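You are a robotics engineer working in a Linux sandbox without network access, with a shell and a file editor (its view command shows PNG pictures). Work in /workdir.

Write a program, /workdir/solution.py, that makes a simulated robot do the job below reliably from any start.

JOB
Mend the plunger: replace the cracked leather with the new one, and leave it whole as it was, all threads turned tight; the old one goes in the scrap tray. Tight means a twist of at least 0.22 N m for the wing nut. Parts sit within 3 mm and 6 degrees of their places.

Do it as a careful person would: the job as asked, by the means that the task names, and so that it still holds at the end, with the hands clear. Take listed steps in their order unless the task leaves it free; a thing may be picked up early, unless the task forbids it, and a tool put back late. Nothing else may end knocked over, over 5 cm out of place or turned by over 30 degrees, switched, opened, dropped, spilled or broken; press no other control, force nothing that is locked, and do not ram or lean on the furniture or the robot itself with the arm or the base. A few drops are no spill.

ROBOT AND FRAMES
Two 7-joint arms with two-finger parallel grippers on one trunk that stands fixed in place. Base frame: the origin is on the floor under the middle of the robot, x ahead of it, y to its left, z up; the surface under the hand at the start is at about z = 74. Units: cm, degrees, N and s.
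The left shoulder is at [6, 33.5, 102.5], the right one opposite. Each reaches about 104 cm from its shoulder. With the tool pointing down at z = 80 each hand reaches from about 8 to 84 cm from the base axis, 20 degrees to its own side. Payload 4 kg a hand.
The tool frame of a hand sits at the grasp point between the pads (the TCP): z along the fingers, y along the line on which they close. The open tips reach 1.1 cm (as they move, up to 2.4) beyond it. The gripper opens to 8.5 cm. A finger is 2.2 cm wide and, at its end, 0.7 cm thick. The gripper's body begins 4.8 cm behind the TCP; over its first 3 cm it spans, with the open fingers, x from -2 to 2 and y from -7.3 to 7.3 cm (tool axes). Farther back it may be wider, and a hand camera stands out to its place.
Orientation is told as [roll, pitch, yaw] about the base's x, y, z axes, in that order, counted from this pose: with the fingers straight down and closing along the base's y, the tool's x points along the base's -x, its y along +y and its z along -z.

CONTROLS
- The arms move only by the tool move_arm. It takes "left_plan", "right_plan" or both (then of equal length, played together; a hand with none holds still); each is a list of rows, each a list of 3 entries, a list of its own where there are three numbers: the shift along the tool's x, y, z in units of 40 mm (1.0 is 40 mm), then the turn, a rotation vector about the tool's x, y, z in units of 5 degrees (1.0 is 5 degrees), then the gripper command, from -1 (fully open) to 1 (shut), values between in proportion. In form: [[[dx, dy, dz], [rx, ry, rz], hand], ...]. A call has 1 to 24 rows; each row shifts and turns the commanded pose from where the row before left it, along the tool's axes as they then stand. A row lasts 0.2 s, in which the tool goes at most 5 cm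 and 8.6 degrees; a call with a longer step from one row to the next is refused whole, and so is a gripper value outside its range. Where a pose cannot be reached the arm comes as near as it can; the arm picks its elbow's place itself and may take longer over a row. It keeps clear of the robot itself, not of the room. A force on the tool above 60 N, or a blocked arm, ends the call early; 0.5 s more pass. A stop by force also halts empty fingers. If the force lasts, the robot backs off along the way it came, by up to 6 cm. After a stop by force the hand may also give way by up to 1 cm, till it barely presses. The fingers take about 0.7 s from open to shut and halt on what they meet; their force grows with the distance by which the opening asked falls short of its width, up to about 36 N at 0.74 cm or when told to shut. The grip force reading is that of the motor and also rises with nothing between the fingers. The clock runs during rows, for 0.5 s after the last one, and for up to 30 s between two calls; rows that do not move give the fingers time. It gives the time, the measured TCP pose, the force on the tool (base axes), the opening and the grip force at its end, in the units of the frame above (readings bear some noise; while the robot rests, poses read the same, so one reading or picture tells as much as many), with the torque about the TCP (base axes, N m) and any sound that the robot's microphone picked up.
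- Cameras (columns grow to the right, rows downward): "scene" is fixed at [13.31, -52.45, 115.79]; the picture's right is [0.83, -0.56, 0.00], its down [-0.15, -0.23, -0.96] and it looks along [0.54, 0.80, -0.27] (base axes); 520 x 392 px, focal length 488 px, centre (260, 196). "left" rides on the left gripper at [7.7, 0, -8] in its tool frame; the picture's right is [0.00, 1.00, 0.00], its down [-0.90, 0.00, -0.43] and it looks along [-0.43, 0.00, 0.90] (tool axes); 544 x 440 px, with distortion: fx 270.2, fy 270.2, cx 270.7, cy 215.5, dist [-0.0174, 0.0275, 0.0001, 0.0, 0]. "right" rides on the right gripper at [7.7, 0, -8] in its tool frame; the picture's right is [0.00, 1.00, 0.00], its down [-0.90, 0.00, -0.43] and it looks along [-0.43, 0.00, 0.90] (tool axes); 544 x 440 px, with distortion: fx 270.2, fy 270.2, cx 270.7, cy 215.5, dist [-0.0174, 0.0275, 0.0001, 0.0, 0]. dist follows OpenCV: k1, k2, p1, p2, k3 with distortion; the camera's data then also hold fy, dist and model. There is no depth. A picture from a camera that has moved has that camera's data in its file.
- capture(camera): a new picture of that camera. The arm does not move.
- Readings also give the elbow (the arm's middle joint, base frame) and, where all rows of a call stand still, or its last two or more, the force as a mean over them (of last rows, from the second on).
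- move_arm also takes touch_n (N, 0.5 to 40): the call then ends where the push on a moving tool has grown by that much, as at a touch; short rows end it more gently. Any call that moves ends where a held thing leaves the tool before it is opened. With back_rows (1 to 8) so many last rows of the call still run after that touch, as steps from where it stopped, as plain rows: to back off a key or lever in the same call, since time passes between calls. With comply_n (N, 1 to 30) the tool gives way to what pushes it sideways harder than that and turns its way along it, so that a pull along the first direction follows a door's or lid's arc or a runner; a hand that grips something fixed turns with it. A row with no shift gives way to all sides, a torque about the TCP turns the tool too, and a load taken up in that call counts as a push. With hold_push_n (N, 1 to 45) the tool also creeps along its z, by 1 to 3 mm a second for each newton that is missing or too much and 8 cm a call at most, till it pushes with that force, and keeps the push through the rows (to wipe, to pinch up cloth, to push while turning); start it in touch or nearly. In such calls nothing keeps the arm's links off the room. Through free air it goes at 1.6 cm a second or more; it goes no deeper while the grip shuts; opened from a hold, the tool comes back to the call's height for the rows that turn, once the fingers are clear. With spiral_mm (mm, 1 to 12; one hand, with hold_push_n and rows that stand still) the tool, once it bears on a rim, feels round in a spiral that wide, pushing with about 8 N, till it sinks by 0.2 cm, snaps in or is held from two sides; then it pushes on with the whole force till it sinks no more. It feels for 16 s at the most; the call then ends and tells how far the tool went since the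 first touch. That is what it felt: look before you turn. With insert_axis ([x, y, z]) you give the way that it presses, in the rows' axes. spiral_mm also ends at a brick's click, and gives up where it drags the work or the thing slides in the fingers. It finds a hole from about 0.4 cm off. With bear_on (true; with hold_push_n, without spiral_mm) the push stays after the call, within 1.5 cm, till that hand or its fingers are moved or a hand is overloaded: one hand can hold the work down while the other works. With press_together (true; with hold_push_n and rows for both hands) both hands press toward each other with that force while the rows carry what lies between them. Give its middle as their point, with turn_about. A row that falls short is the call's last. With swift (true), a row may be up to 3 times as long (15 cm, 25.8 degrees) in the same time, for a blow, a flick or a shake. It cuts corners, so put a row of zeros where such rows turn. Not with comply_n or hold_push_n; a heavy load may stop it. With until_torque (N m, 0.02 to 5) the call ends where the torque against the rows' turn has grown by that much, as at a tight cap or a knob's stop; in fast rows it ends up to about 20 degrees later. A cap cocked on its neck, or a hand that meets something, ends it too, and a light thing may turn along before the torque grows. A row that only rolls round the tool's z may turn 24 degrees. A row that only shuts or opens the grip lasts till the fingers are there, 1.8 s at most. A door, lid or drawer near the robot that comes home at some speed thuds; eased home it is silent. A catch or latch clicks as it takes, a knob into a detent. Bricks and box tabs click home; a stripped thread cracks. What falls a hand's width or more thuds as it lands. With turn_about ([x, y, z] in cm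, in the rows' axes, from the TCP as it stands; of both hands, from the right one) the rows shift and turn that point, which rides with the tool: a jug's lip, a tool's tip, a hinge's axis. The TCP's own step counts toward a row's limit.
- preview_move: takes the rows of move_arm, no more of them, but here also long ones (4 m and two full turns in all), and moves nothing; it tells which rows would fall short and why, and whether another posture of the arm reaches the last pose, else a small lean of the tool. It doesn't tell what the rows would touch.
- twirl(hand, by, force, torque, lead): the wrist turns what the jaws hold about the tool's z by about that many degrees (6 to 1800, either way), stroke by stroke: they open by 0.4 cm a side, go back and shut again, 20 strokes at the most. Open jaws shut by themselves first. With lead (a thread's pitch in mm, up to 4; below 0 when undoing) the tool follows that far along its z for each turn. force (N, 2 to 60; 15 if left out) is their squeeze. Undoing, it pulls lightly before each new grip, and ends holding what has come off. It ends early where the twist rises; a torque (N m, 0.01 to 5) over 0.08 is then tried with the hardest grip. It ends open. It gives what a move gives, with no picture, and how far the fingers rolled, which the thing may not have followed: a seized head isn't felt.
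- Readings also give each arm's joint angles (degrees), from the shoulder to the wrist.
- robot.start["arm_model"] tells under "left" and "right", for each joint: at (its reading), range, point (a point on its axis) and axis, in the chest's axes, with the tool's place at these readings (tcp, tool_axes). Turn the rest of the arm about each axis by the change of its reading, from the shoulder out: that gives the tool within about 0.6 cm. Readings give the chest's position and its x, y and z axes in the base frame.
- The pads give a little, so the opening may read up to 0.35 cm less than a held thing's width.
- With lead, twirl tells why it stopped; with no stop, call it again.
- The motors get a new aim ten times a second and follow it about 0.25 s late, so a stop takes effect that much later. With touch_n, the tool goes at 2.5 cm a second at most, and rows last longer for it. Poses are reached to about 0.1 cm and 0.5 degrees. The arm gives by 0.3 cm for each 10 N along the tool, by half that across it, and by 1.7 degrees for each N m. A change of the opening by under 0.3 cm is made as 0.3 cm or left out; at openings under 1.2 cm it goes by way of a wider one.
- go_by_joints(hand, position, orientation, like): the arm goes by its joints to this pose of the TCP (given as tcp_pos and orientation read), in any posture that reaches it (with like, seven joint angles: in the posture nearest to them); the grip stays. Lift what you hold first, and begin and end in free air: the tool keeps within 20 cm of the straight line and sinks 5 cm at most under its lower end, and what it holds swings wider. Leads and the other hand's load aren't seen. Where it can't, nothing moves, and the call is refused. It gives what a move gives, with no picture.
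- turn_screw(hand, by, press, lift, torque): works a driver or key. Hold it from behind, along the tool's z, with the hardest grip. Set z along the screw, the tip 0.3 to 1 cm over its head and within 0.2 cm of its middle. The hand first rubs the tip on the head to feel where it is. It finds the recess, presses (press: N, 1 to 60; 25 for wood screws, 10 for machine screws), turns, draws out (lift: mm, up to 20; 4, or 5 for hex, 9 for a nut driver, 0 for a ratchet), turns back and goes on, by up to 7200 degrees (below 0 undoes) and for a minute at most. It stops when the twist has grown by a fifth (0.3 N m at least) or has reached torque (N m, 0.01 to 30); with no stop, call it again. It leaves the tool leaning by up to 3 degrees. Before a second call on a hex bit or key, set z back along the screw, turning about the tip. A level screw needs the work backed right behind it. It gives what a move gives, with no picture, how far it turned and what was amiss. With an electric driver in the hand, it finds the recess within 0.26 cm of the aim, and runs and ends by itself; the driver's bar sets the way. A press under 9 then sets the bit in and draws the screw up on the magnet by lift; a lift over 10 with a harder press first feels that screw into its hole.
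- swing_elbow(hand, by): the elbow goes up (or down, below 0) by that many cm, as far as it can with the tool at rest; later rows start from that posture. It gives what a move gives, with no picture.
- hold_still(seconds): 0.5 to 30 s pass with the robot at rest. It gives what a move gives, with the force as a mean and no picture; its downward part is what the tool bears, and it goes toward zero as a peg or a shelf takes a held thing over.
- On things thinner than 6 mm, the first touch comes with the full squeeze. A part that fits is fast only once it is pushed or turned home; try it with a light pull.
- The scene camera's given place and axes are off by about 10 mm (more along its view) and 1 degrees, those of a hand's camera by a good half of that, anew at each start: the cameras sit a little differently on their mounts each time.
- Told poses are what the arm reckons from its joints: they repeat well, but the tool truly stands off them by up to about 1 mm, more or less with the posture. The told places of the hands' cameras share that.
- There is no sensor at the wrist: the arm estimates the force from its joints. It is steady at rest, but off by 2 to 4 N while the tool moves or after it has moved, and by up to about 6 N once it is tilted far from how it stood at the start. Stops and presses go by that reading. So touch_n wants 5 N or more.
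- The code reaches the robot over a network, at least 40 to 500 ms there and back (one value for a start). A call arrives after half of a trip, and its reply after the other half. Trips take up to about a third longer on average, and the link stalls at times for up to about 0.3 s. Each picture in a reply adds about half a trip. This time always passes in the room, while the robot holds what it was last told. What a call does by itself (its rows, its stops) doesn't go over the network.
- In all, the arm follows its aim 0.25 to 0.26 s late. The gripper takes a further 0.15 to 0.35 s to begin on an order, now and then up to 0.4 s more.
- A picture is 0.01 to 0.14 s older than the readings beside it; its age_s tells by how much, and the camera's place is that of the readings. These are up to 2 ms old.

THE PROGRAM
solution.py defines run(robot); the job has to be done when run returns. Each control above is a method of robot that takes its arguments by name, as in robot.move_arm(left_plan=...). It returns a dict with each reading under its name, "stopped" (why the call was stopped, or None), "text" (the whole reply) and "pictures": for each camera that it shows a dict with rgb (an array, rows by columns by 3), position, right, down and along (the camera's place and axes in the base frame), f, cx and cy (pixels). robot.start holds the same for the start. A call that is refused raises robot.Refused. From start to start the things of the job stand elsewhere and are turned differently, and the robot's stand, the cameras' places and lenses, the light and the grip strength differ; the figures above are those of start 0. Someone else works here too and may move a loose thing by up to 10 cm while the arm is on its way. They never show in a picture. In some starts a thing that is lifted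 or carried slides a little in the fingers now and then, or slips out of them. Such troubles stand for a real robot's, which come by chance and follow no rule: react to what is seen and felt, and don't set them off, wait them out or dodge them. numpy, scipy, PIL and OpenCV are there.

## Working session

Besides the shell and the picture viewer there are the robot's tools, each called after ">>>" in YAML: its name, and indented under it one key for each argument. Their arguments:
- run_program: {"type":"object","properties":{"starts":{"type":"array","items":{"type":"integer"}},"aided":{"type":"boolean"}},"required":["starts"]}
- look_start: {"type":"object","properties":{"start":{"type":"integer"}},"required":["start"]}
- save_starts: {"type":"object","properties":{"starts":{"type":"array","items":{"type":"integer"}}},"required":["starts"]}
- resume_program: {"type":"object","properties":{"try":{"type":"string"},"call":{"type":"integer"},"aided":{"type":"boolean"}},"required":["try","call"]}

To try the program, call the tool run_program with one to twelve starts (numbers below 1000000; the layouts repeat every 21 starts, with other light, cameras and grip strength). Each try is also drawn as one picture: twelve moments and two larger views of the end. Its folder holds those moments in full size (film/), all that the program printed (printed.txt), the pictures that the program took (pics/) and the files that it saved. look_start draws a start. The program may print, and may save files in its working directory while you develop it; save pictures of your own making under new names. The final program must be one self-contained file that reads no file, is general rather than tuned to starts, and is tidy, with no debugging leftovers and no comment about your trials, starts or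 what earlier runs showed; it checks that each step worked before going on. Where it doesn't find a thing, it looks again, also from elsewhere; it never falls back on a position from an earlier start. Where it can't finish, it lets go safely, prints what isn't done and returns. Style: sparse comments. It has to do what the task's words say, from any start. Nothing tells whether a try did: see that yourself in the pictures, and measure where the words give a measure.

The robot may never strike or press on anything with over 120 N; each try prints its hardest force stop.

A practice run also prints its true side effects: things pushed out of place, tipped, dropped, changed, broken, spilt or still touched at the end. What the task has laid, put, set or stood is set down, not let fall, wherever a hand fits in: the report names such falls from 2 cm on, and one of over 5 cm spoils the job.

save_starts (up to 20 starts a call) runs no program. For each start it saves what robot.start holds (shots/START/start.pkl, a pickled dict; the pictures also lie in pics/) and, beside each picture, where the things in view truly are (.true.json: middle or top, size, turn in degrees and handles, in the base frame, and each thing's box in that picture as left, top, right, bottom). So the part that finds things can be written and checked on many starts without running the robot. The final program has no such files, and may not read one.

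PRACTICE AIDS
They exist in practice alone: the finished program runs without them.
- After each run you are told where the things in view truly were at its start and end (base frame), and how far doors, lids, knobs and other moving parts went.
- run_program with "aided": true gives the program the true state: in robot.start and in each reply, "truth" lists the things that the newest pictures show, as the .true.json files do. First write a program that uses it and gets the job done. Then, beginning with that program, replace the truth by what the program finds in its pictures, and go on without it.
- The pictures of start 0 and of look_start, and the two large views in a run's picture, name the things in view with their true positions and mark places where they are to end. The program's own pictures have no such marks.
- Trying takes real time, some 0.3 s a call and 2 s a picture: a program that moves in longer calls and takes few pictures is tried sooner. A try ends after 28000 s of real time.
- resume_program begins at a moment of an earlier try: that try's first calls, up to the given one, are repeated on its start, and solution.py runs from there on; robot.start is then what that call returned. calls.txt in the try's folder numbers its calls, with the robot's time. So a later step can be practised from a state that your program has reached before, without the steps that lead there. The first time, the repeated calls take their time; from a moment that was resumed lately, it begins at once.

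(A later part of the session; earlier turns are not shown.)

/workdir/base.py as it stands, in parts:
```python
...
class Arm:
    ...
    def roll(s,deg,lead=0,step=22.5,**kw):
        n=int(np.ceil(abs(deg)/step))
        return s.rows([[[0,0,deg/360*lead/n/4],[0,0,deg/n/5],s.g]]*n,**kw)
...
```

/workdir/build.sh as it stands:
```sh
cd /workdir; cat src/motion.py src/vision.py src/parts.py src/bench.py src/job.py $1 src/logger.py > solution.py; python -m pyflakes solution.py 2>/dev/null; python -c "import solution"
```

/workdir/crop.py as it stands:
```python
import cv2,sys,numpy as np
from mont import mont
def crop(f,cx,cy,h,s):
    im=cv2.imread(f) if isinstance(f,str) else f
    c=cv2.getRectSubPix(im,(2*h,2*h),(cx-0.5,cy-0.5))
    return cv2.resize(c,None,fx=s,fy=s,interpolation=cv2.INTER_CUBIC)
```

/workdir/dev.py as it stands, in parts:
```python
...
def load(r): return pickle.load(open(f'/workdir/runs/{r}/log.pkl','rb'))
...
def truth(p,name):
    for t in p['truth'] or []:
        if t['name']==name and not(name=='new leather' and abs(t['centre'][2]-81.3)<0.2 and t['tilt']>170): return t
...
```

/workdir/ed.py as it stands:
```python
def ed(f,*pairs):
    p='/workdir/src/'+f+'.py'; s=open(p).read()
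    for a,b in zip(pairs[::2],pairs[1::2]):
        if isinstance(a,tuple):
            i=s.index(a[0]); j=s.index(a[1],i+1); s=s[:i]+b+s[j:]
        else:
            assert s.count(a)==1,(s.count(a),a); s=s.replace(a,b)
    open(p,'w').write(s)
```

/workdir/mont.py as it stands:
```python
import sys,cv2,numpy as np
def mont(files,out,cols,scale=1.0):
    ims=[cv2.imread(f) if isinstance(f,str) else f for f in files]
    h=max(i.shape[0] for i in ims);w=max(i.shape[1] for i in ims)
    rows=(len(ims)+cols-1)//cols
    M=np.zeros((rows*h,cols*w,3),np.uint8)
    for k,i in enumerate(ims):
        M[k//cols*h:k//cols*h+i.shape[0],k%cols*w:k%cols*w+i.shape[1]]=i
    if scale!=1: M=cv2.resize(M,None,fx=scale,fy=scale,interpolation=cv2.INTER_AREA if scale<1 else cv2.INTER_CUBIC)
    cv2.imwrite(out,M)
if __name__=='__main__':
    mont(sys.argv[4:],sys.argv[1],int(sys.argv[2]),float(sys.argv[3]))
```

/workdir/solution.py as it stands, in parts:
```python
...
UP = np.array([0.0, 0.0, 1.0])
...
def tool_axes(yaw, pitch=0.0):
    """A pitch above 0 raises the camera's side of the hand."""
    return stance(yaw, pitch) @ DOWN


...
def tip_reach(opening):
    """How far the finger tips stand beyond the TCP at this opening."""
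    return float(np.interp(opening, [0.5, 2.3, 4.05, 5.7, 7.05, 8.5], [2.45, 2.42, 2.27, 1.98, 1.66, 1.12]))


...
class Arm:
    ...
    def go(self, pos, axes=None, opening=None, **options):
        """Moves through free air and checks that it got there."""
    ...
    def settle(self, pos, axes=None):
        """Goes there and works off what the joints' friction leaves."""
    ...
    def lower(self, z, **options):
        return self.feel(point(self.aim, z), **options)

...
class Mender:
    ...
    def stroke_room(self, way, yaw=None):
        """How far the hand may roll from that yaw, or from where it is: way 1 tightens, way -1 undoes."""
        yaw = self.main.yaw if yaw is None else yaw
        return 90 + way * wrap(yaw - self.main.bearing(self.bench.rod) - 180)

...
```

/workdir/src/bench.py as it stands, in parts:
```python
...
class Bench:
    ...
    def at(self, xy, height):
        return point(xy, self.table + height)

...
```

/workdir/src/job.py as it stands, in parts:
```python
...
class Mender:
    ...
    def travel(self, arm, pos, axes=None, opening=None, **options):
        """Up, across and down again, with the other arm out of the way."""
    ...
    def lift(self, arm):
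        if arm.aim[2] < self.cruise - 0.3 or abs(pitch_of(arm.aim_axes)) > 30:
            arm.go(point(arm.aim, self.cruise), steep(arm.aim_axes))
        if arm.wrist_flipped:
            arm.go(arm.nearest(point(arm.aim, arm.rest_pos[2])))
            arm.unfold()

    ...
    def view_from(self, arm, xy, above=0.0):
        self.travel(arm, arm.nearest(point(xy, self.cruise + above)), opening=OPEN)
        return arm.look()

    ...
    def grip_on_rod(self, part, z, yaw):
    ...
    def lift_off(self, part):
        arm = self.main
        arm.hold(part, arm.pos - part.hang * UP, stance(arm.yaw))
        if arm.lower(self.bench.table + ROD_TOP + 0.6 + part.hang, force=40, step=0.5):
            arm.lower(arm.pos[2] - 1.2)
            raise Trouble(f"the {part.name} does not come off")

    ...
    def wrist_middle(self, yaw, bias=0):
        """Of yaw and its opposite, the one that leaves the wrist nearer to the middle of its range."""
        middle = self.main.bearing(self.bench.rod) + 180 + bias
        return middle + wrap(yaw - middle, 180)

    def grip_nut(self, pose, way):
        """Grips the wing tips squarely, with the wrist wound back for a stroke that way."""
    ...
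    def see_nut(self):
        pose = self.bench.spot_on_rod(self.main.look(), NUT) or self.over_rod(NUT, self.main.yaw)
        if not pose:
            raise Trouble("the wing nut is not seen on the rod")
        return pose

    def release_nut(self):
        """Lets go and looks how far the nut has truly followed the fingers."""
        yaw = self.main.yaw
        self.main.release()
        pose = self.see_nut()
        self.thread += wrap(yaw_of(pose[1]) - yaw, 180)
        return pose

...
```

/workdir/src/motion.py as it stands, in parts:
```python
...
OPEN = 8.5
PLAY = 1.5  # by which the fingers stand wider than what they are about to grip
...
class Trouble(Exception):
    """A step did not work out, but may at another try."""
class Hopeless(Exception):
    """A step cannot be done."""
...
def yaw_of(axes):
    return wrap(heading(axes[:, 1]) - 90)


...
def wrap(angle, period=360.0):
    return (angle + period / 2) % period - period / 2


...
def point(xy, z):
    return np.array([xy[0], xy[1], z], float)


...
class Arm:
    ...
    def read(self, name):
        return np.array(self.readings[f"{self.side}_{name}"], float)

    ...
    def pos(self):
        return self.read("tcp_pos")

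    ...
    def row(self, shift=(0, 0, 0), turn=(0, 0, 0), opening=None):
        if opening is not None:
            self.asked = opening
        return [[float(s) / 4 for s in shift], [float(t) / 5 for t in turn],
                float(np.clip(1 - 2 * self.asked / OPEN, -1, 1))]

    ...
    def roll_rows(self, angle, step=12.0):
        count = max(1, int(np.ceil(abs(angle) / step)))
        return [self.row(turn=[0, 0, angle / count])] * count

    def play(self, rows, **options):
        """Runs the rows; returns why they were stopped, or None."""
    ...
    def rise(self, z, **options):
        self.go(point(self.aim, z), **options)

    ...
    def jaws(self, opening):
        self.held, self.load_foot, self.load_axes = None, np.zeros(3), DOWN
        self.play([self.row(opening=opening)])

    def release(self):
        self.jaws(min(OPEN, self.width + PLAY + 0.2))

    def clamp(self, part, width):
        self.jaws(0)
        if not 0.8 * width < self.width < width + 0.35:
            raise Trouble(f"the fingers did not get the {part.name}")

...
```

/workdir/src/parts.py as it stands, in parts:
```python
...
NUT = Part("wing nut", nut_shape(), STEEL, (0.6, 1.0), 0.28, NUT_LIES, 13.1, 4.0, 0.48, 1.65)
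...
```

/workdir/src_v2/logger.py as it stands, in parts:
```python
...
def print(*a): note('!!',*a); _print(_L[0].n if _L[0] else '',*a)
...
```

```bash
cd /workdir && python - <<'EOF'
import cv2,glob,json,numpy as np
from mont import mont
ims=[]
for f in sorted(glob.glob('runs/031_start50/pics/*_right.png')):
    j=json.load(open(f[:-4]+'.json')); p=np.array(j['position'])
    if np.hypot(p[0]-68,p[1]+10)<9.5 and p[2]<101.5:
        im=cv2.resize(cv2.imread(f)[190:350,190:350],None,fx=1.0,fy=1.0); r=j['right']
        cv2.putText(im,f"{f[-13:-10]} {np.degrees(np.arctan2(r[1],r[0]))-90:.0f} {p[2]:.2f}",(2,12),0,0.45,(0,0,255)); ims.append(im)
mont(ims,'v/a.png',9)
ims=[]
for s in (20,51,50,43):
    for f in (sorted(glob.glob(f'runs/031_start{s}/film/*'))[k] for k in (-1,)):
        ims.append(cv2.imread(f'runs/031_start{s}/film.png')[600:1000,50:590])
mont(ims,'v/b.png',2)
EOF
sh build.sh
```

```text
(no output)
```

View /workdir/v/a.png

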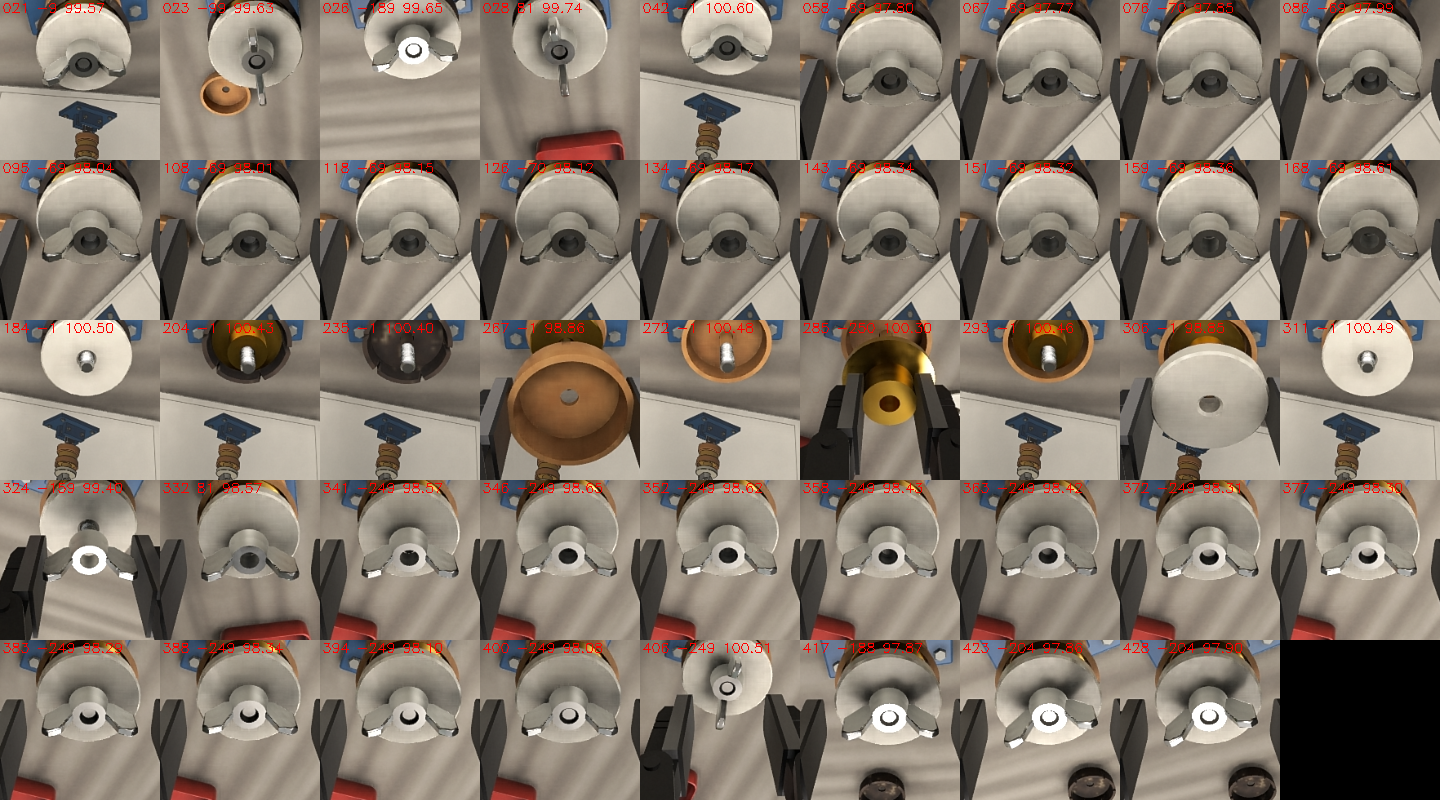

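```bash
cd /workdir && python - <<'EOF'
from dev import *
H=[];F=[]
for r in glob.glob('runs/029_*')+glob.glob('runs/024_*')+glob.glob('runs/022_*'):
    C=load(os.path.basename(r))['calls']
    for a,b,c in zip(C,C[1:],C[2:]):
        if 'nut_is_free' in b['tag'] and 'nut_is_free' not in a['tag']:
            (H if 'nut_is_free' in c['tag'] else F).append((b['right_tcp_pos'][2]-a['right_tcp_pos'][2],b['right_ft_force'][2],a['right_ft_force'][2],'start_nut' in b['tag']))
H=np.array(H);F=np.array(F)
for X in (H[H[:,3]==0],H[H[:,3]==1],F): print(len(X)); print(np.percentile(X[:,:3],[0,5,50,95,100],axis=0).T)
EOF
cat runs/029_*/notes.txt runs/024_*/notes.txt | grep " turn " | awk '$5>125 && ($6=="True" || $4<$3-6)'
```

```text
314
[[-0.01  0.    0.    0.01  0.14]
 [-8.5  -7.44 -4.6  -2.2  -0.1 ]
 [-3.   -0.4   1.9   4.13  5.6 ]]
24
[[ 0.    0.    0.    0.    0.01]
 [-4.9  -4.39 -2.    0.71  1.2 ]
 [ 2.2   3.08  4.75  5.6   6.  ]]
26
[[ 0.2   0.22  0.34  0.41  0.42]
 [-2.8  -2.12 -0.5   0.7   1.  ]
 [-0.8  -0.53  1.15  3.35  3.8 ]]
```

View /workdir/v/b.png

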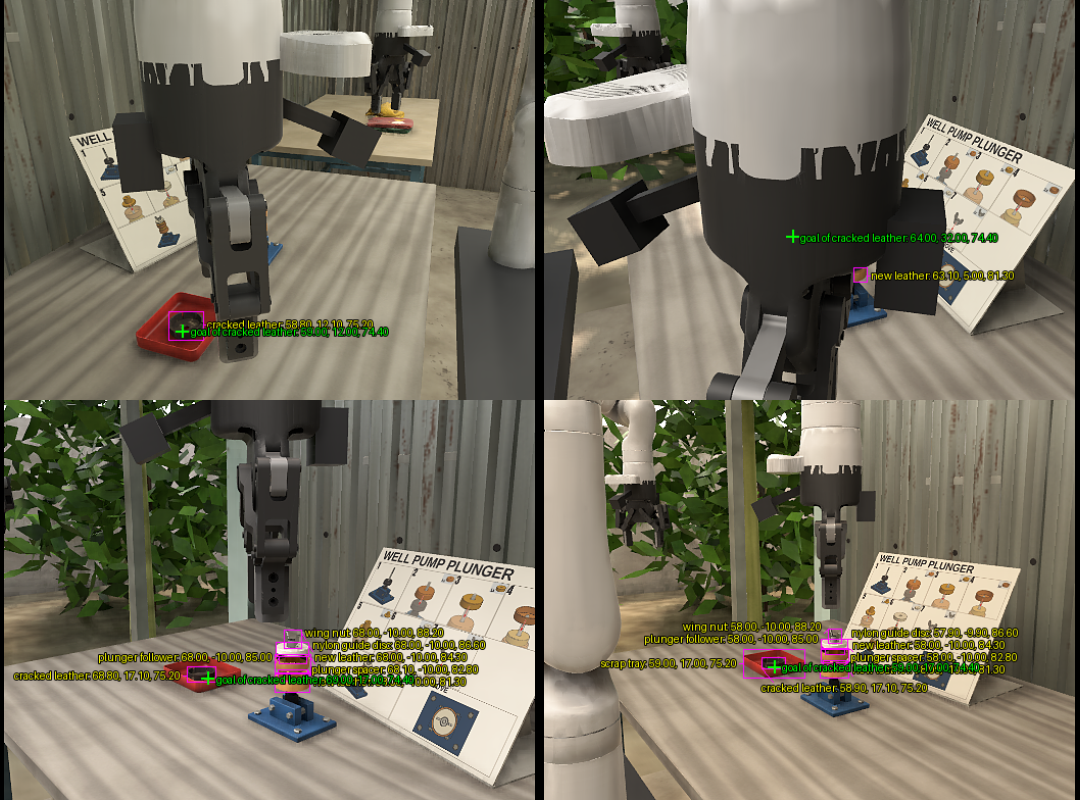

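```bash
cd /workdir && python - <<'EOF'
from ed import ed
ed('job','''        arm.play([arm.row([0, 0, -0.4])])
        if arm.pos[2] - z > 0.2:
            return True
        arm.play([arm.row([0, 0, 0.4])])''','''        arm.play([arm.row([0, 0, -0.5])])
        if arm.pos[2] - z > 0.12:
            return True
        arm.play([arm.row([0, 0, 0.5])])''')
EOF
cat > src/exp.py <<'EOF'

def run(robot):
    M=Mender(robot); a=M.main; R=a.readings; B=M.bench
    def T(n): return [t for t in R['truth'] if t['name']==n][-1]
    M.view_from(a,(48,-5),8); a.rise(M.cruise+7); B.rod=np.array(T('wing nut')['centre'][:2])
    y=T('wing nut')['yaw']; M.grip_on_rod(NUT,74+NUT.seat,M.wrist_middle(y+90)); out=[]
    for d in [0.7]*5+[-0.7]*10:
        a.play(a.roll_rows(d)+[a.row()]*2); out.append(f"{a.read('moment')[2]:.2f}/{T('wing nut')['yaw']:.0f}")
    print('nut was',y,*out); a.release(); M.view_from(a,B.rod-[9,0],2)
EOF
sh build.sh src/exp.py
```

```text
(no output)
```

>>> resume_program:
  try: "031_start50"
  call: 403
  aided: true

```text
start 50: the program ran to its end; ended at 850 s after 32 calls; force stops 0; side effects: none; picture: runs/032_start50/film.png
truly, at the start (base frame, cm): new leather middle [68.0, -10.0, 81.3], turned -90.0 degrees; plunger spacer middle [68.0, -10.0, 82.8], turned -90.0 degrees; new leather middle [63.4, -22.3, 74.8], turned 84.0 degrees; plunger follower middle [68.0, -10.0, 85.0], turned -90.0 degrees; nylon guide disc middle [68.0, -10.0, 86.6], turned -90.0 degrees; wing nut middle [68.0, -10.0, 88.2], turned -90.0 degrees; cracked leather middle [68.0, -10.0, 84.3], turned -90.0 degrees; scrap top [69.0, 17.0, 74.4], turned -90.0 degrees
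truly, at the end (base frame, cm): new leather middle [68.0, -10.0, 81.3], turned -90.0 degrees; plunger spacer middle [68.1, -10.0, 82.8], turned -89.0 degrees; new leather middle [68.0, -10.0, 84.3], turned 93.0 degrees; plunger follower middle [68.0, -10.0, 85.0], turned -94.0 degrees; nylon guide disc middle [68.0, -10.0, 86.6], turned -90.0 degrees; wing nut middle [68.0, -10.0, 88.2], turned 84.0 degrees; cracked leather middle [68.8, 17.1, 75.2], turned -81.0 degrees; scrap top [69.0, 17.0, 74.4], turned -90.0 degrees; plunger leaflet middle [87.8, -23.5, 87.3], turned -104.0 degrees; scrap tray middle [69.0, 17.0, 75.2], turned -90.0 degrees
28 nut was 83.0 0.13/83 0.33/83 0.16/83 0.17/83 0.21/83 -0.13/83 -0.02/83 0.00/83 -0.05/83 -0.11/83 -0.15/83 -0.10/84 -0.28/84 -0.11/84 -0.13/84
```

>>> resume_program:
  try: "031_start20"
  call: 395
  aided: true

```text
start 20: the program ran to its end; ended at 754 s after 30 calls; force stops 0; side effects: none; picture: runs/033_start20/film.png
truly, at the start (base frame, cm): new leather middle [58.0, -15.0, 81.3], turned -90.0 degrees; plunger spacer middle [58.0, -15.0, 82.8], turned -90.0 degrees; new leather middle [56.1, -29.1, 74.8], turned 29.0 degrees; plunger follower middle [58.0, -15.0, 85.0], turned -90.0 degrees; nylon guide disc middle [58.0, -15.0, 86.6], turned -90.0 degrees; wing nut middle [58.0, -15.0, 88.2], turned -90.0 degrees; cracked leather middle [58.0, -15.0, 84.3], turned -90.0 degrees; scrap top [59.0, 12.0, 74.4], turned -90.0 degrees; scrap tray middle [59.0, 12.0, 75.2], turned -90.0 degrees; plunger leaflet middle [82.3, -22.4, 87.3], turned -104.0 degrees
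truly, at the end (base frame, cm): new leather middle [58.0, -15.0, 81.3], turned -90.0 degrees; plunger spacer middle [58.0, -15.0, 82.8], turned -90.0 degrees; new leather middle [58.0, -14.9, 84.3], turned 47.0 degrees; plunger follower middle [58.0, -14.9, 85.0], turned -90.0 degrees; nylon guide disc middle [58.0, -15.0, 86.6], turned -88.0 degrees; wing nut middle [58.0, -15.0, 88.2], turned -87.0 degrees; cracked leather middle [58.8, 12.1, 75.2], turned -86.0 degrees; scrap top [59.0, 12.0, 74.4], turned -90.0 degrees; scrap tray middle [59.0, 12.0, 75.2], turned -90.0 degrees; plunger leaflet middle [82.3, -22.4, 87.3], turned -104.0 degrees
26 nut was -89.0 0.12/-90 0.31/-90 0.25/-90 0.06/-90 0.25/-90 -0.15/-90 -0.34/-90 -0.35/-90 -0.41/-89 -0.41/-89 -0.24/-89 -0.25/-88 -0.53/-88 -0.46/-88 -0.49/-87
```

>>> resume_program:
  try: "031_start51"
  call: 408
  aided: true

```text
start 51: the program ran to its end; ended at 880 s after 27 calls; force stops 0; side effects: none; picture: runs/034_start51/film.png
truly, at the start (base frame, cm): new leather middle [63.0, 5.0, 81.3], turned -90.0 degrees; plunger spacer middle [63.0, 5.0, 82.8], turned -90.0 degrees; new leather middle [62.4, -10.8, 74.8], turned 99.0 degrees; plunger follower middle [63.0, 5.0, 85.0], turned -90.0 degrees; nylon guide disc middle [63.0, 5.0, 86.6], turned -90.0 degrees; wing nut middle [63.0, 5.0, 88.2], turned -90.0 degrees; cracked leather middle [63.0, 5.0, 84.3], turned -90.0 degrees; scrap top [64.0, 32.0, 74.4], turned -90.0 degrees
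truly, at the end (base frame, cm): new leather middle [63.1, 5.0, 81.3], turned -90.0 degrees; plunger spacer middle [63.0, 5.0, 82.8], turned -90.0 degrees; new leather middle [63.0, 5.0, 84.3], turned 99.0 degrees; plunger follower middle [63.0, 5.0, 85.0], turned -84.0 degrees; nylon guide disc middle [63.0, 5.0, 86.6], turned -91.0 degrees; wing nut middle [63.0, 5.0, 88.2], turned -84.0 degrees; cracked leather middle [63.9, 31.9, 75.2], turned -76.0 degrees; scrap top [64.0, 32.0, 74.4], turned -90.0 degrees; scrap tray middle [64.0, 32.0, 75.2], turned -90.0 degrees; plunger leaflet middle [88.4, 10.0, 87.3], turned -94.0 degrees
23 nut was -86.0 0.17/-86 0.28/-86 0.16/-87 0.19/-87 0.26/-88 0.04/-88 -0.15/-88 -0.08/-87 -0.19/-87 -0.23/-87 -0.17/-86 -0.16/-86 -0.15/-85 -0.13/-84 -0.12/-84
```

```bash
cd /workdir && cat > curve.py <<'EOF'
from dev import *
rows=[]
for r in sys.argv[1:]:
    r=os.path.basename(r); C=[c for c in load(r)['calls'] if 'tighten' in c['tag'] and 'turn_nut' in c['tag']]
    y=np.array([truth(c,'wing nut')['yaw'] for c in C]); m=np.array([c['right_moment'][2] for c in C]); rel=np.array([wrap(a+90-c['right_orientation'][2],180) for a,c in zip(y,C)])
    k=[i for i in range(len(C)) if i>=len(C)-10 and -130<y[i]<10]; base=np.median([m[i] for i in k if y[i]>-35])
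    print(r[4:],'g%.0f'%C[-1]['right_grasp_force'],'b%.2f'%base,*[f"{y[i]:.0f}:{m[i]-base:.2f}{'S' if C[i]['stopped'] else ''}{'(%d)'%rel[i] if abs(rel[i])>2.5 else ''}" for i in k if y[i]<-35])
EOF
python curve.py runs/029_* runs/024_*
```

```text
start21 g28 b0.00 -37:0.04 -54:0.10 -72:0.09 -87:0.24(3) -90:0.05(15) -90:-0.10S(3)
start24 g30 b0.10 -49:0.06 -66:0.11 -82:0.12 -86:0.00(13) -104:0.14 -104:0.06(16) -104:0.15S(7)
start25 g43 b-0.05 -48:-0.09 -66:0.02 -83:0.12 -92:0.05S -93:-0.34S -94:0.13(16)
start26 g29 b0.14 -56:-0.13(-5) -74:-0.11 -82:-0.27S -87:-0.02(13) -87:-0.09(17)
start27 g38 b0.09 -47:-0.10 -64:-0.04 -82:-0.01 -93:-0.33S -93:-0.17S -95:-0.12S(3)
start28 g42 b0.06 -49:-0.07 -66:0.02 -84:-0.05 -103:-0.45S -104:-0.13S(4)
start31 g44 b0.09 -48:0.14 -61:0.16(5) -79:0.14 -96:0.18 -114:0.31 -114:-0.41S -114:-0.26S
start32 g38 b0.08 -48:-0.10 -66:0.16 -81:0.38 -82:-0.08S -84:0.10(16)
start34 g30 b0.03 -46:0.01 -64:-0.04 -82:0.06 -88:0.10(11) -88:0.03S(4) -89:0.00(15)
start35 g29 b-0.03 -49:0.04 -66:0.10 -83:0.28 -88:0.07S(3) -88:0.03(16)
start36 g44 b-0.11 -43:0.07 -61:0.14 -79:0.11 -92:-0.26S -99:-0.27S -100:0.13(16) -111:0.44(5) -111:-0.53S -111:-0.50S
start37 g25 b0.04 -50:0.02 -68:0.18 -85:0.17 -95:0.23(8) -95:-0.28S -95:-0.11S(5)
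start12 g34 b0.10 -39:0.06 -57:-0.01 -75:-0.08 -79:-0.08S -82:-0.14S
start7 g28 b0.01 -48:0.03 -65:0.20 -80:0.38 -80:-0.16S(2) -80:0.00(17)
```

```bash
cd /workdir && cat > src/exp.py <<'EOF'

def run(robot):
    M=Mender(robot); a=M.main; R=a.readings; a.asked=a.width; p=a.pos
    def T(n='wing nut'): return [t['yaw'] for t in R['truth'] if t['name']==n][0]
    def S(): return f"{a.read('orientation')[2]:.0f}/{a.read('moment')[2]:.2f}/{T():.0f}/{a.width:.1f}"+('CRACK' if 'heard' in R['text'] else '')
    a.rise(p[2]+3); y=M.wrist_middle(T(),40); a.go(a.aim,tool_axes(y),2.2); a.go(a.aim)
    q=np.array([57.97,-10.02,87.1+0.6+tip_reach(2.2)]); a.settle(q+2.5*UP); print(a.lower(q[2]),a.pos-q,S(),a.stroke_room(1)); out=[]
    for d in [5]*5+[2.5]*36:
        a.play(a.roll_rows(d,1.25)+[a.row()]); out.append(S())
    print(*out); out=[]
    for d in [-2.5]*3+[-15]*4+[-5]*24:
        a.play(a.roll_rows(d,2.5)+[a.row()]); out.append(S())
    print(*out)
EOF
sh build.sh src/exp.py; grep -l -i -E "fork" runs/*/solution.py | head
```

```text
(no output)
```

>>> resume_program:
  try: "029_start32"
  call: 374
  aided: true

```text
start 32: the program ran to its end; ended at 725 s after 1 calls; force stops 0; side effects: none; picture: runs/035_start32/film.png
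truly, at the start (base frame, cm): new leather middle [58.0, -10.0, 81.3], turned -90.0 degrees; plunger spacer middle [58.0, -10.0, 82.8], turned -90.0 degrees; new leather middle [52.9, -23.2, 74.8], turned -51.0 degrees; plunger follower middle [58.0, -10.0, 85.0], turned -90.0 degrees; nylon guide disc middle [58.0, -10.0, 86.6], turned -90.0 degrees; wing nut middle [58.0, -10.0, 88.2], turned -90.0 degrees; cracked leather middle [58.0, -10.0, 84.3], turned -90.0 degrees; scrap top [59.0, 17.0, 74.4], turned -90.0 degrees
truly, at the end (base frame, cm): new leather middle [58.0, -10.0, 81.3], turned -90.0 degrees; plunger spacer middle [58.0, -10.0, 82.8], turned -90.0 degrees; new leather middle [58.0, -10.0, 84.3], turned -41.0 degrees; plunger follower middle [58.0, -10.0, 85.0], turned -91.0 degrees; nylon guide disc middle [57.9, -10.0, 86.6], turned -90.0 degrees; wing nut middle [58.0, -10.0, 88.2], turned -84.0 degrees; cracked leather middle [38.1, -5.0, 74.8], turned -90.0 degrees; scrap top [59.0, 17.0, 74.4], turned -90.0 degrees; plunger leaflet middle [81.4, -15.5, 87.3], turned -80.0 degrees; scrap tray middle [59.0, 17.0, 75.2], turned -90.0 degrees
1 CRASH IndexError('too many indices for array: array is 0-dimensional, but 1 were indexed') [('main', 1322), ('wrist_middle', 1164), ('bearing', 147)]
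```

```bash
cd /workdir && sed -i 's/; p=a.pos$/; p=a.pos; M.bench.rod=np.array([57.97,-10.02])/' src/exp.py && sh build.sh src/exp.py
```

```text
(no output)
```

>>> resume_program:
  try: "029_start32"
  call: 374
  aided: true

```text
start 32: the program ran to its end; ended at 736 s after 7 calls; force stops 0; side effects: none; picture: runs/036_start32/film.png
truly, at the start (base frame, cm): new leather middle [58.0, -10.0, 81.3], turned -90.0 degrees; plunger spacer middle [58.0, -10.0, 82.8], turned -90.0 degrees; new leather middle [52.9, -23.2, 74.8], turned -51.0 degrees; plunger follower middle [58.0, -10.0, 85.0], turned -90.0 degrees; nylon guide disc middle [58.0, -10.0, 86.6], turned -90.0 degrees; wing nut middle [58.0, -10.0, 88.2], turned -90.0 degrees; cracked leather middle [58.0, -10.0, 84.3], turned -90.0 degrees; scrap top [59.0, 17.0, 74.4], turned -90.0 degrees
truly, at the end (base frame, cm): new leather middle [58.0, -10.0, 81.3], turned -90.0 degrees; plunger spacer middle [58.0, -10.0, 82.8], turned -90.0 degrees; new leather middle [58.0, -10.0, 84.3], turned -41.0 degrees; plunger follower middle [58.0, -10.0, 85.0], turned -91.0 degrees; nylon guide disc middle [57.9, -10.0, 86.6], turned -90.0 degrees; wing nut middle [58.0, -10.0, 88.2], turned -84.0 degrees; cracked leather middle [38.1, -5.0, 74.8], turned -90.0 degrees; scrap top [59.0, 17.0, 74.4], turned -90.0 degrees; plunger leaflet middle [81.4, -15.5, 87.3], turned -80.0 degrees; scrap tray middle [59.0, 17.0, 75.2], turned -90.0 degrees
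7 CRASH AttributeError("'Arm' object has no attribute 'stroke_room'") [('main', 1323)]
```

```bash
cd /workdir && sed -i 's/a.stroke_room/M.stroke_room/' src/exp.py && sh build.sh src/exp.py
```

```text
(no output)
```

>>> resume_program:
  try: "029_start32"
  call: 374
  aided: true

```text
start 32: the program ran to its end; ended at 846 s after 79 calls; force stops 0; side effects: pl nut is still touched; picture: runs/037_start32/film.png
truly, at the start (base frame, cm): new leather middle [58.0, -10.0, 81.3], turned -90.0 degrees; plunger spacer middle [58.0, -10.0, 82.8], turned -90.0 degrees; new leather middle [52.9, -23.2, 74.8], turned -51.0 degrees; plunger follower middle [58.0, -10.0, 85.0], turned -90.0 degrees; nylon guide disc middle [58.0, -10.0, 86.6], turned -90.0 degrees; wing nut middle [58.0, -10.0, 88.2], turned -90.0 degrees; cracked leather middle [58.0, -10.0, 84.3], turned -90.0 degrees; scrap top [59.0, 17.0, 74.4], turned -90.0 degrees
truly, at the end (base frame, cm): new leather middle [58.0, -10.0, 81.3], turned -90.0 degrees; plunger spacer middle [58.0, -10.0, 82.8], turned -90.0 degrees; new leather middle [58.0, -10.0, 84.3], turned -41.0 degrees; plunger follower middle [58.0, -10.0, 85.0], turned -91.0 degrees; nylon guide disc middle [57.9, -10.0, 86.6], turned -91.0 degrees; wing nut middle [58.0, -10.0, 88.2], turned -45.0 degrees; cracked leather middle [38.1, -5.0, 74.8], turned -90.0 degrees; scrap top [59.0, 17.0, 74.4], turned -90.0 degrees; plunger leaflet middle [81.4, -15.5, 87.3], turned -80.0 degrees; scrap tray middle [59.0, 17.0, 75.2], turned -90.0 degrees
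7 False [ 0.01  0.   -0.02] -84/0.24/-84/2.2 161.73875812814123
48 -89/0.12/-84/2.2 -94/0.05/-84/2.2 -99/0.01/-84/2.2 -104/0.01/-84/2.2 -109/0.02/-84/2.2 -112/0.02/-84/2.2 -114/-0.02/-84/2.2 -116/-0.07/-84/2.2 -119/-0.05/-84/2.2 -122/-0.02/-84/2.2 -124/0.04/-84/2.3 -126/0.35/-95/1.7 -129/-0.03/-95/2.3 -132/-0.08/-95/2.3 -134/-0.02/-95/2.3 -135/0.69/-100/2.0 -139/0.09/-100/2.2 -140/0.80/-104/2.0 -143/0.03/-104/2.4 -144/0.84/-107/2.1 -146/0.07/-108/2.2 -150/0.63/-109/2.4 -152/0.89/-110/2.4 -154/0.84/-112/2.4 -156/0.93/-115/2.4 -159/1.05/-117/2.4 -161/1.09/-119/2.4 -164/1.08/-121/2.4 -166/1.07/-123/2.5 -168/1.08/-125/2.5 -171/1.30/-126/2.6 -174/1.00/-129/2.6 -176/1.06/-130/2.7 -178/1.42/-131/2.8 180/1.42/-133/2.8 177/1.51/-136/2.8 174/1.18/-138/2.9 172/1.62/-139/3.0 170/1.62/-141/3.0 167/1.55/-143/3.0 165/1.77/-146/3.0
79 166/0.90/-146/2.9 168/0.65/-146/2.7 170/0.63/-147/2.5 -177/0.14/-147/2.2 -162/0.12/-147/2.2 -147/0.05/-147/2.2 -132/-0.01/-147/2.2 -127/-0.01/-147/2.2 -122/-0.03/-147/2.2 -117/-0.07/-147/2.2 -112/-0.05/-147/2.2 -107/-0.11/-147/2.3 -103/-0.71/-146/2.5 -99/-1.15/-145/2.7 -94/-1.28/-141/2.8 -89/-1.05/-136/2.8 -84/-1.17/-131/2.8 -79/-1.10/-126/2.8 -73/-0.97/-121/2.8 -68/-0.85/-115/2.8 -63/-0.76/-110/2.8 -58/-0.68/-104/2.8 -53/-0.66/-99/2.7 -48/-0.45/-88/2.3 -42/0.07/-75/2.2 -37/0.06/-75/2.2 -32/0.00/-66/2.0 -27/-0.05/-62/2.0 -22/-0.01/-56/2.0 -17/0.04/-51/2.0 -12/0.12/-45/1.9
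```

```bash
cd /workdir && cat > src/exp.py <<'EOF'

def run(robot):
    M=Mender(robot); a=M.main; R=a.readings; B=M.bench
    def T(): return [t for t in R['truth'] if t['name']=='wing nut'][0]
    M.view_from(a,(48,-5),8); a.rise(M.cruise+7); B.rod=np.array(T()['centre'][:2]); y0=T()['yaw']
    q=B.at(B.rod,13.7+tip_reach(2.2)); M.travel(a,q+2.6*UP,tool_axes(M.wrist_middle(y0,40)),2.2); a.settle(q+2.5*UP); a.lower(q[2]); D=[]
    for d in [35]+[5]*13+[-40,-40]+[-4]*16:
        y=T()['yaw']; a.play(a.roll_rows(d,2.5)+[a.row()]); m=a.read('moment')[2]
        if 1.5<abs(T()['yaw']-y)<7 and a.width>2.35: D.append((wrap(y0-T()['yaw']),abs(m),np.sign(d)))
    D=np.array(D); print('nut was',y0,'grip',a.read('grasp_force'),*[f"{x:.0f}:{m*s:.2f}" for x,m,s in D])
    for s in (1,-1): print(s,'slope, twist at the end',np.polyfit(*D[D[:,2]==s,:2].T,1).round(3).tolist())
EOF
cp src/exp.py src/twist.py; sh build.sh src/exp.py
```

```text
(no output)
```

>>> resume_program:
  try: "031_start51"
  call: 408
  aided: true

```text
start 51: the program ran to its end; ended at 903 s after 41 calls; force stops 0; side effects: pl nut is still touched; picture: runs/038_start51/film.png
truly, at the start (base frame, cm): new leather middle [63.0, 5.0, 81.3], turned -90.0 degrees; plunger spacer middle [63.0, 5.0, 82.8], turned -90.0 degrees; new leather middle [62.4, -10.8, 74.8], turned 99.0 degrees; plunger follower middle [63.0, 5.0, 85.0], turned -90.0 degrees; nylon guide disc middle [63.0, 5.0, 86.6], turned -90.0 degrees; wing nut middle [63.0, 5.0, 88.2], turned -90.0 degrees; cracked leather middle [63.0, 5.0, 84.3], turned -90.0 degrees; scrap top [64.0, 32.0, 74.4], turned -90.0 degrees
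truly, at the end (base frame, cm): new leather middle [63.1, 5.0, 81.3], turned -90.0 degrees; plunger spacer middle [63.0, 5.0, 82.8], turned -90.0 degrees; new leather middle [63.0, 5.0, 84.3], turned 99.0 degrees; plunger follower middle [63.0, 5.0, 85.0], turned -84.0 degrees; nylon guide disc middle [63.0, 5.0, 86.6], turned -91.0 degrees; wing nut middle [63.0, 5.0, 88.2], turned -106.0 degrees; cracked leather middle [63.9, 31.9, 75.2], turned -76.0 degrees; scrap top [64.0, 32.0, 74.4], turned -90.0 degrees; plunger leaflet middle [88.4, 10.0, 87.3], turned -94.0 degrees; scrap tray middle [64.0, 32.0, 75.2], turned -90.0 degrees
41 nut was -86.0 grip 19.0 14:0.09 17:0.70 22:0.75 27:0.90 31:0.94 36:1.01 41:1.11 44:1.25 48:1.11 51:1.23 46:-0.80 42:-0.72 37:-0.67 33:-0.62 29:-0.58 25:-0.48 20:-0.54
41 1 slope, twist at the end [0.023, 0.145]
41 -1 slope, twist at the end [0.011, 0.26]
```

>>> resume_program:
  try: "031_start50"
  call: 403
  aided: true

```text
start 50: the program ran to its end; ended at 867 s after 39 calls; force stops 0; side effects: pl nut is still touched; picture: runs/039_start50/film.png
truly, at the start (base frame, cm): new leather middle [68.0, -10.0, 81.3], turned -90.0 degrees; plunger spacer middle [68.0, -10.0, 82.8], turned -90.0 degrees; new leather middle [63.4, -22.3, 74.8], turned 84.0 degrees; plunger follower middle [68.0, -10.0, 85.0], turned -90.0 degrees; nylon guide disc middle [68.0, -10.0, 86.6], turned -90.0 degrees; wing nut middle [68.0, -10.0, 88.2], turned -90.0 degrees; cracked leather middle [68.0, -10.0, 84.3], turned -90.0 degrees; scrap top [69.0, 17.0, 74.4], turned -90.0 degrees
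truly, at the end (base frame, cm): new leather middle [68.0, -10.0, 81.3], turned -90.0 degrees; plunger spacer middle [68.1, -10.0, 82.8], turned -89.0 degrees; new leather middle [68.0, -10.0, 84.3], turned 93.0 degrees; plunger follower middle [68.0, -10.0, 85.0], turned -94.0 degrees; nylon guide disc middle [68.0, -10.0, 86.6], turned -90.0 degrees; wing nut middle [68.0, -10.0, 88.2], turned 64.0 degrees; cracked leather middle [68.8, 17.1, 75.2], turned -81.0 degrees; scrap top [69.0, 17.0, 74.4], turned -90.0 degrees; plunger leaflet middle [87.8, -23.5, 87.3], turned -104.0 degrees; scrap tray middle [69.0, 17.0, 75.2], turned -90.0 degrees
39 nut was 83.0 grip 18.0 6:0.80 11:0.76 15:0.86 20:0.84 25:0.91 29:1.08 33:1.07 38:1.01 41:1.30 45:1.29 48:1.53 46:-0.89 43:-1.12 40:-1.13 36:-1.15 32:-0.87 28:-0.82 23:-0.84 19:-0.89
39 1 slope, twist at the end [0.016, 0.593]
39 -1 slope, twist at the end [0.008, 0.685]
```

```bash
cd /workdir && python - <<'EOF'
from ed import ed
ed('parts','''TIGHT = 0.42  # well''','''STRADDLE = 2.2  # the opening at which the fingers pass beside the nut's hub
TIGHT = 0.5  # well''')
ed('motion','''    @property
    def yaw(self):''','''    @property
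    def twist(self):
        return float(self.read("moment")[2])

    @property
    def yaw(self):''',('    def roll_rows(','    def play('),'','''    def rise(self, z''','''    def roll(self, angle, step=12.0, **options):
        count = max(1, int(np.ceil(abs(angle) / step)))
        return self.play([self.row(turn=[0, 0, angle / count])] * count, **options)

    def rise(self, z''')
ed('job',('    def grip_on_rod(','    def lift_off('),'''    def reach_round(self, part, tcp_z, yaw, opening):
        arm, pos = self.main, point(self.bench.rod, tcp_z)
        self.travel(arm, pos + 2.6 * UP, tool_axes(yaw), opening)
        arm.settle(pos + 2.6 * UP)
        if arm.lower(tcp_z, step=0.5) and arm.pos[2] > tcp_z + 0.25:
            raise Trouble(f"a finger met something beside the {part.name}")
        arm.settle(pos)

    def grip_on_rod(self, part, z, yaw):
        self.reach_round(part, z + part.hang, yaw, part.width + PLAY)
        self.main.clamp(part, part.width)

''','arm.play(arm.roll_rows(roll))','arm.roll(roll)',
'def turn_nut(self, angle, step=12.0, **options):','def turn_nut(self, angle, **options):',
'arm.play(arm.roll_rows(angle, step), **options)','arm.roll(angle, **options)',
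('    def tighten_nut(','    # ---- the old leather'),'''    def spin_nut_down(self):
        """Turns the nut by its wing tips till about a turn is left."""
        pose = self.see_nut()
        for _ in range(24):
            self.grip_nut(pose, 1)
            stiff = self.turn_nut(np.clip(self.thread - 330, 0, self.stroke_room(1)), until_torque=TIGHT)
            pose = self.release_nut()
            if stiff or self.thread < 360:
                return
        raise Trouble("the wing nut does not go down")

    def push_wings(self, pose):
        """One stroke with the fingers set beside the wings, where they cannot slip; tells whether the nut got tight."""
        arm = self.main
        yaw = self.wrist_middle(yaw_of(pose[1]) + 90, 40)
        self.reach_round(NUT, pose[0][2] + 0.8 + tip_reach(STRADDLE), yaw, STRADDLE)
        arm.roll(24, 6)
        idle, tight = arm.twist, False
        while self.stroke_room(1) > -25 and not tight:
            if arm.roll(5, 2.5):
                raise Trouble("the hand was stopped while it turned the wing nut")
            tight = arm.twist - idle > TIGHT or arm.width > STRADDLE + 0.4
        arm.roll(-25)
        return tight

    def tighten_nut(self):
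        pose = self.see_nut()
        for _ in range(16):
            tight = self.push_wings(pose)
            self.lift(self.main)
            self.main.jaws(OPEN)
            pose = self.see_nut()
            if tight:
                if pose[0][2] > self.bench.table + NUT.seat + 0.3:
                    raise Hopeless("the wing nut jams before it is down on the disc")
                return
        raise Hopeless("the wing nut does not get tight")

''','''                  ("tighten the wing nut"''','''                  ("spin the wing nut down", self.spin_nut_down),
                  ("tighten the wing nut"''')
EOF
grep -n roll_rows src/{motion,job}.py; cat runs/029_*/notes.txt | grep "on rod wing" | cut -c1-70 | head -14;  cat runs/029_*/notes.txt | grep " turn " | awk '$5<370{print $8}' | sort -n | awk '{a[NR]=$1} END{print a[1],a[int(NR*.05)],a[int(NR/2)],a[int(NR*.95)],a[NR]}'; grep "STEP start the" runs/029_start{32,37,26}/notes.txt
```

```text
33 on rod wing nut (array([-0.,  0., -0.]), 0)
35 on rod wing nut (array([-0.  ,  0.  , -0.02]), 0)
33 on rod wing nut (array([0.  , 0.01, 0.  ]), 0)
33 on rod wing nut (array([0.  , 0.02, 0.  ]), 0)
33 on rod wing nut (array([-0.  ,  0.01,  0.06]), 0)
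33 on rod wing nut (array([ 0.  , -0.02,  0.06]), 0)
33 on rod wing nut (array([ 0.  , -0.01, -0.02]), 0)
33 on rod wing nut (array([ 0.  ,  0.01, -0.03]), 0)
33 on rod wing nut (array([ 0.  , -0.07,  0.04]), 2)
33 on rod wing nut (array([0.  , 0.  , 0.01]), 0)
367 on rod wing nut (array([-0.  , -0.01, -0.03]), 3)
33 on rod wing nut (array([-0.  , -0.01,  0.02]), 0)
33 on rod wing nut (array([-0.  , -0.  , -0.03]), 0)
87.01 87.03 87.08 87.15 87.19
runs/029_start32/notes.txt:260 STEP start the wing nut 482.1
runs/029_start37/notes.txt:263 STEP start the wing nut 509.0
runs/029_start26/notes.txt:259 STEP start the wing nut 520.1
```

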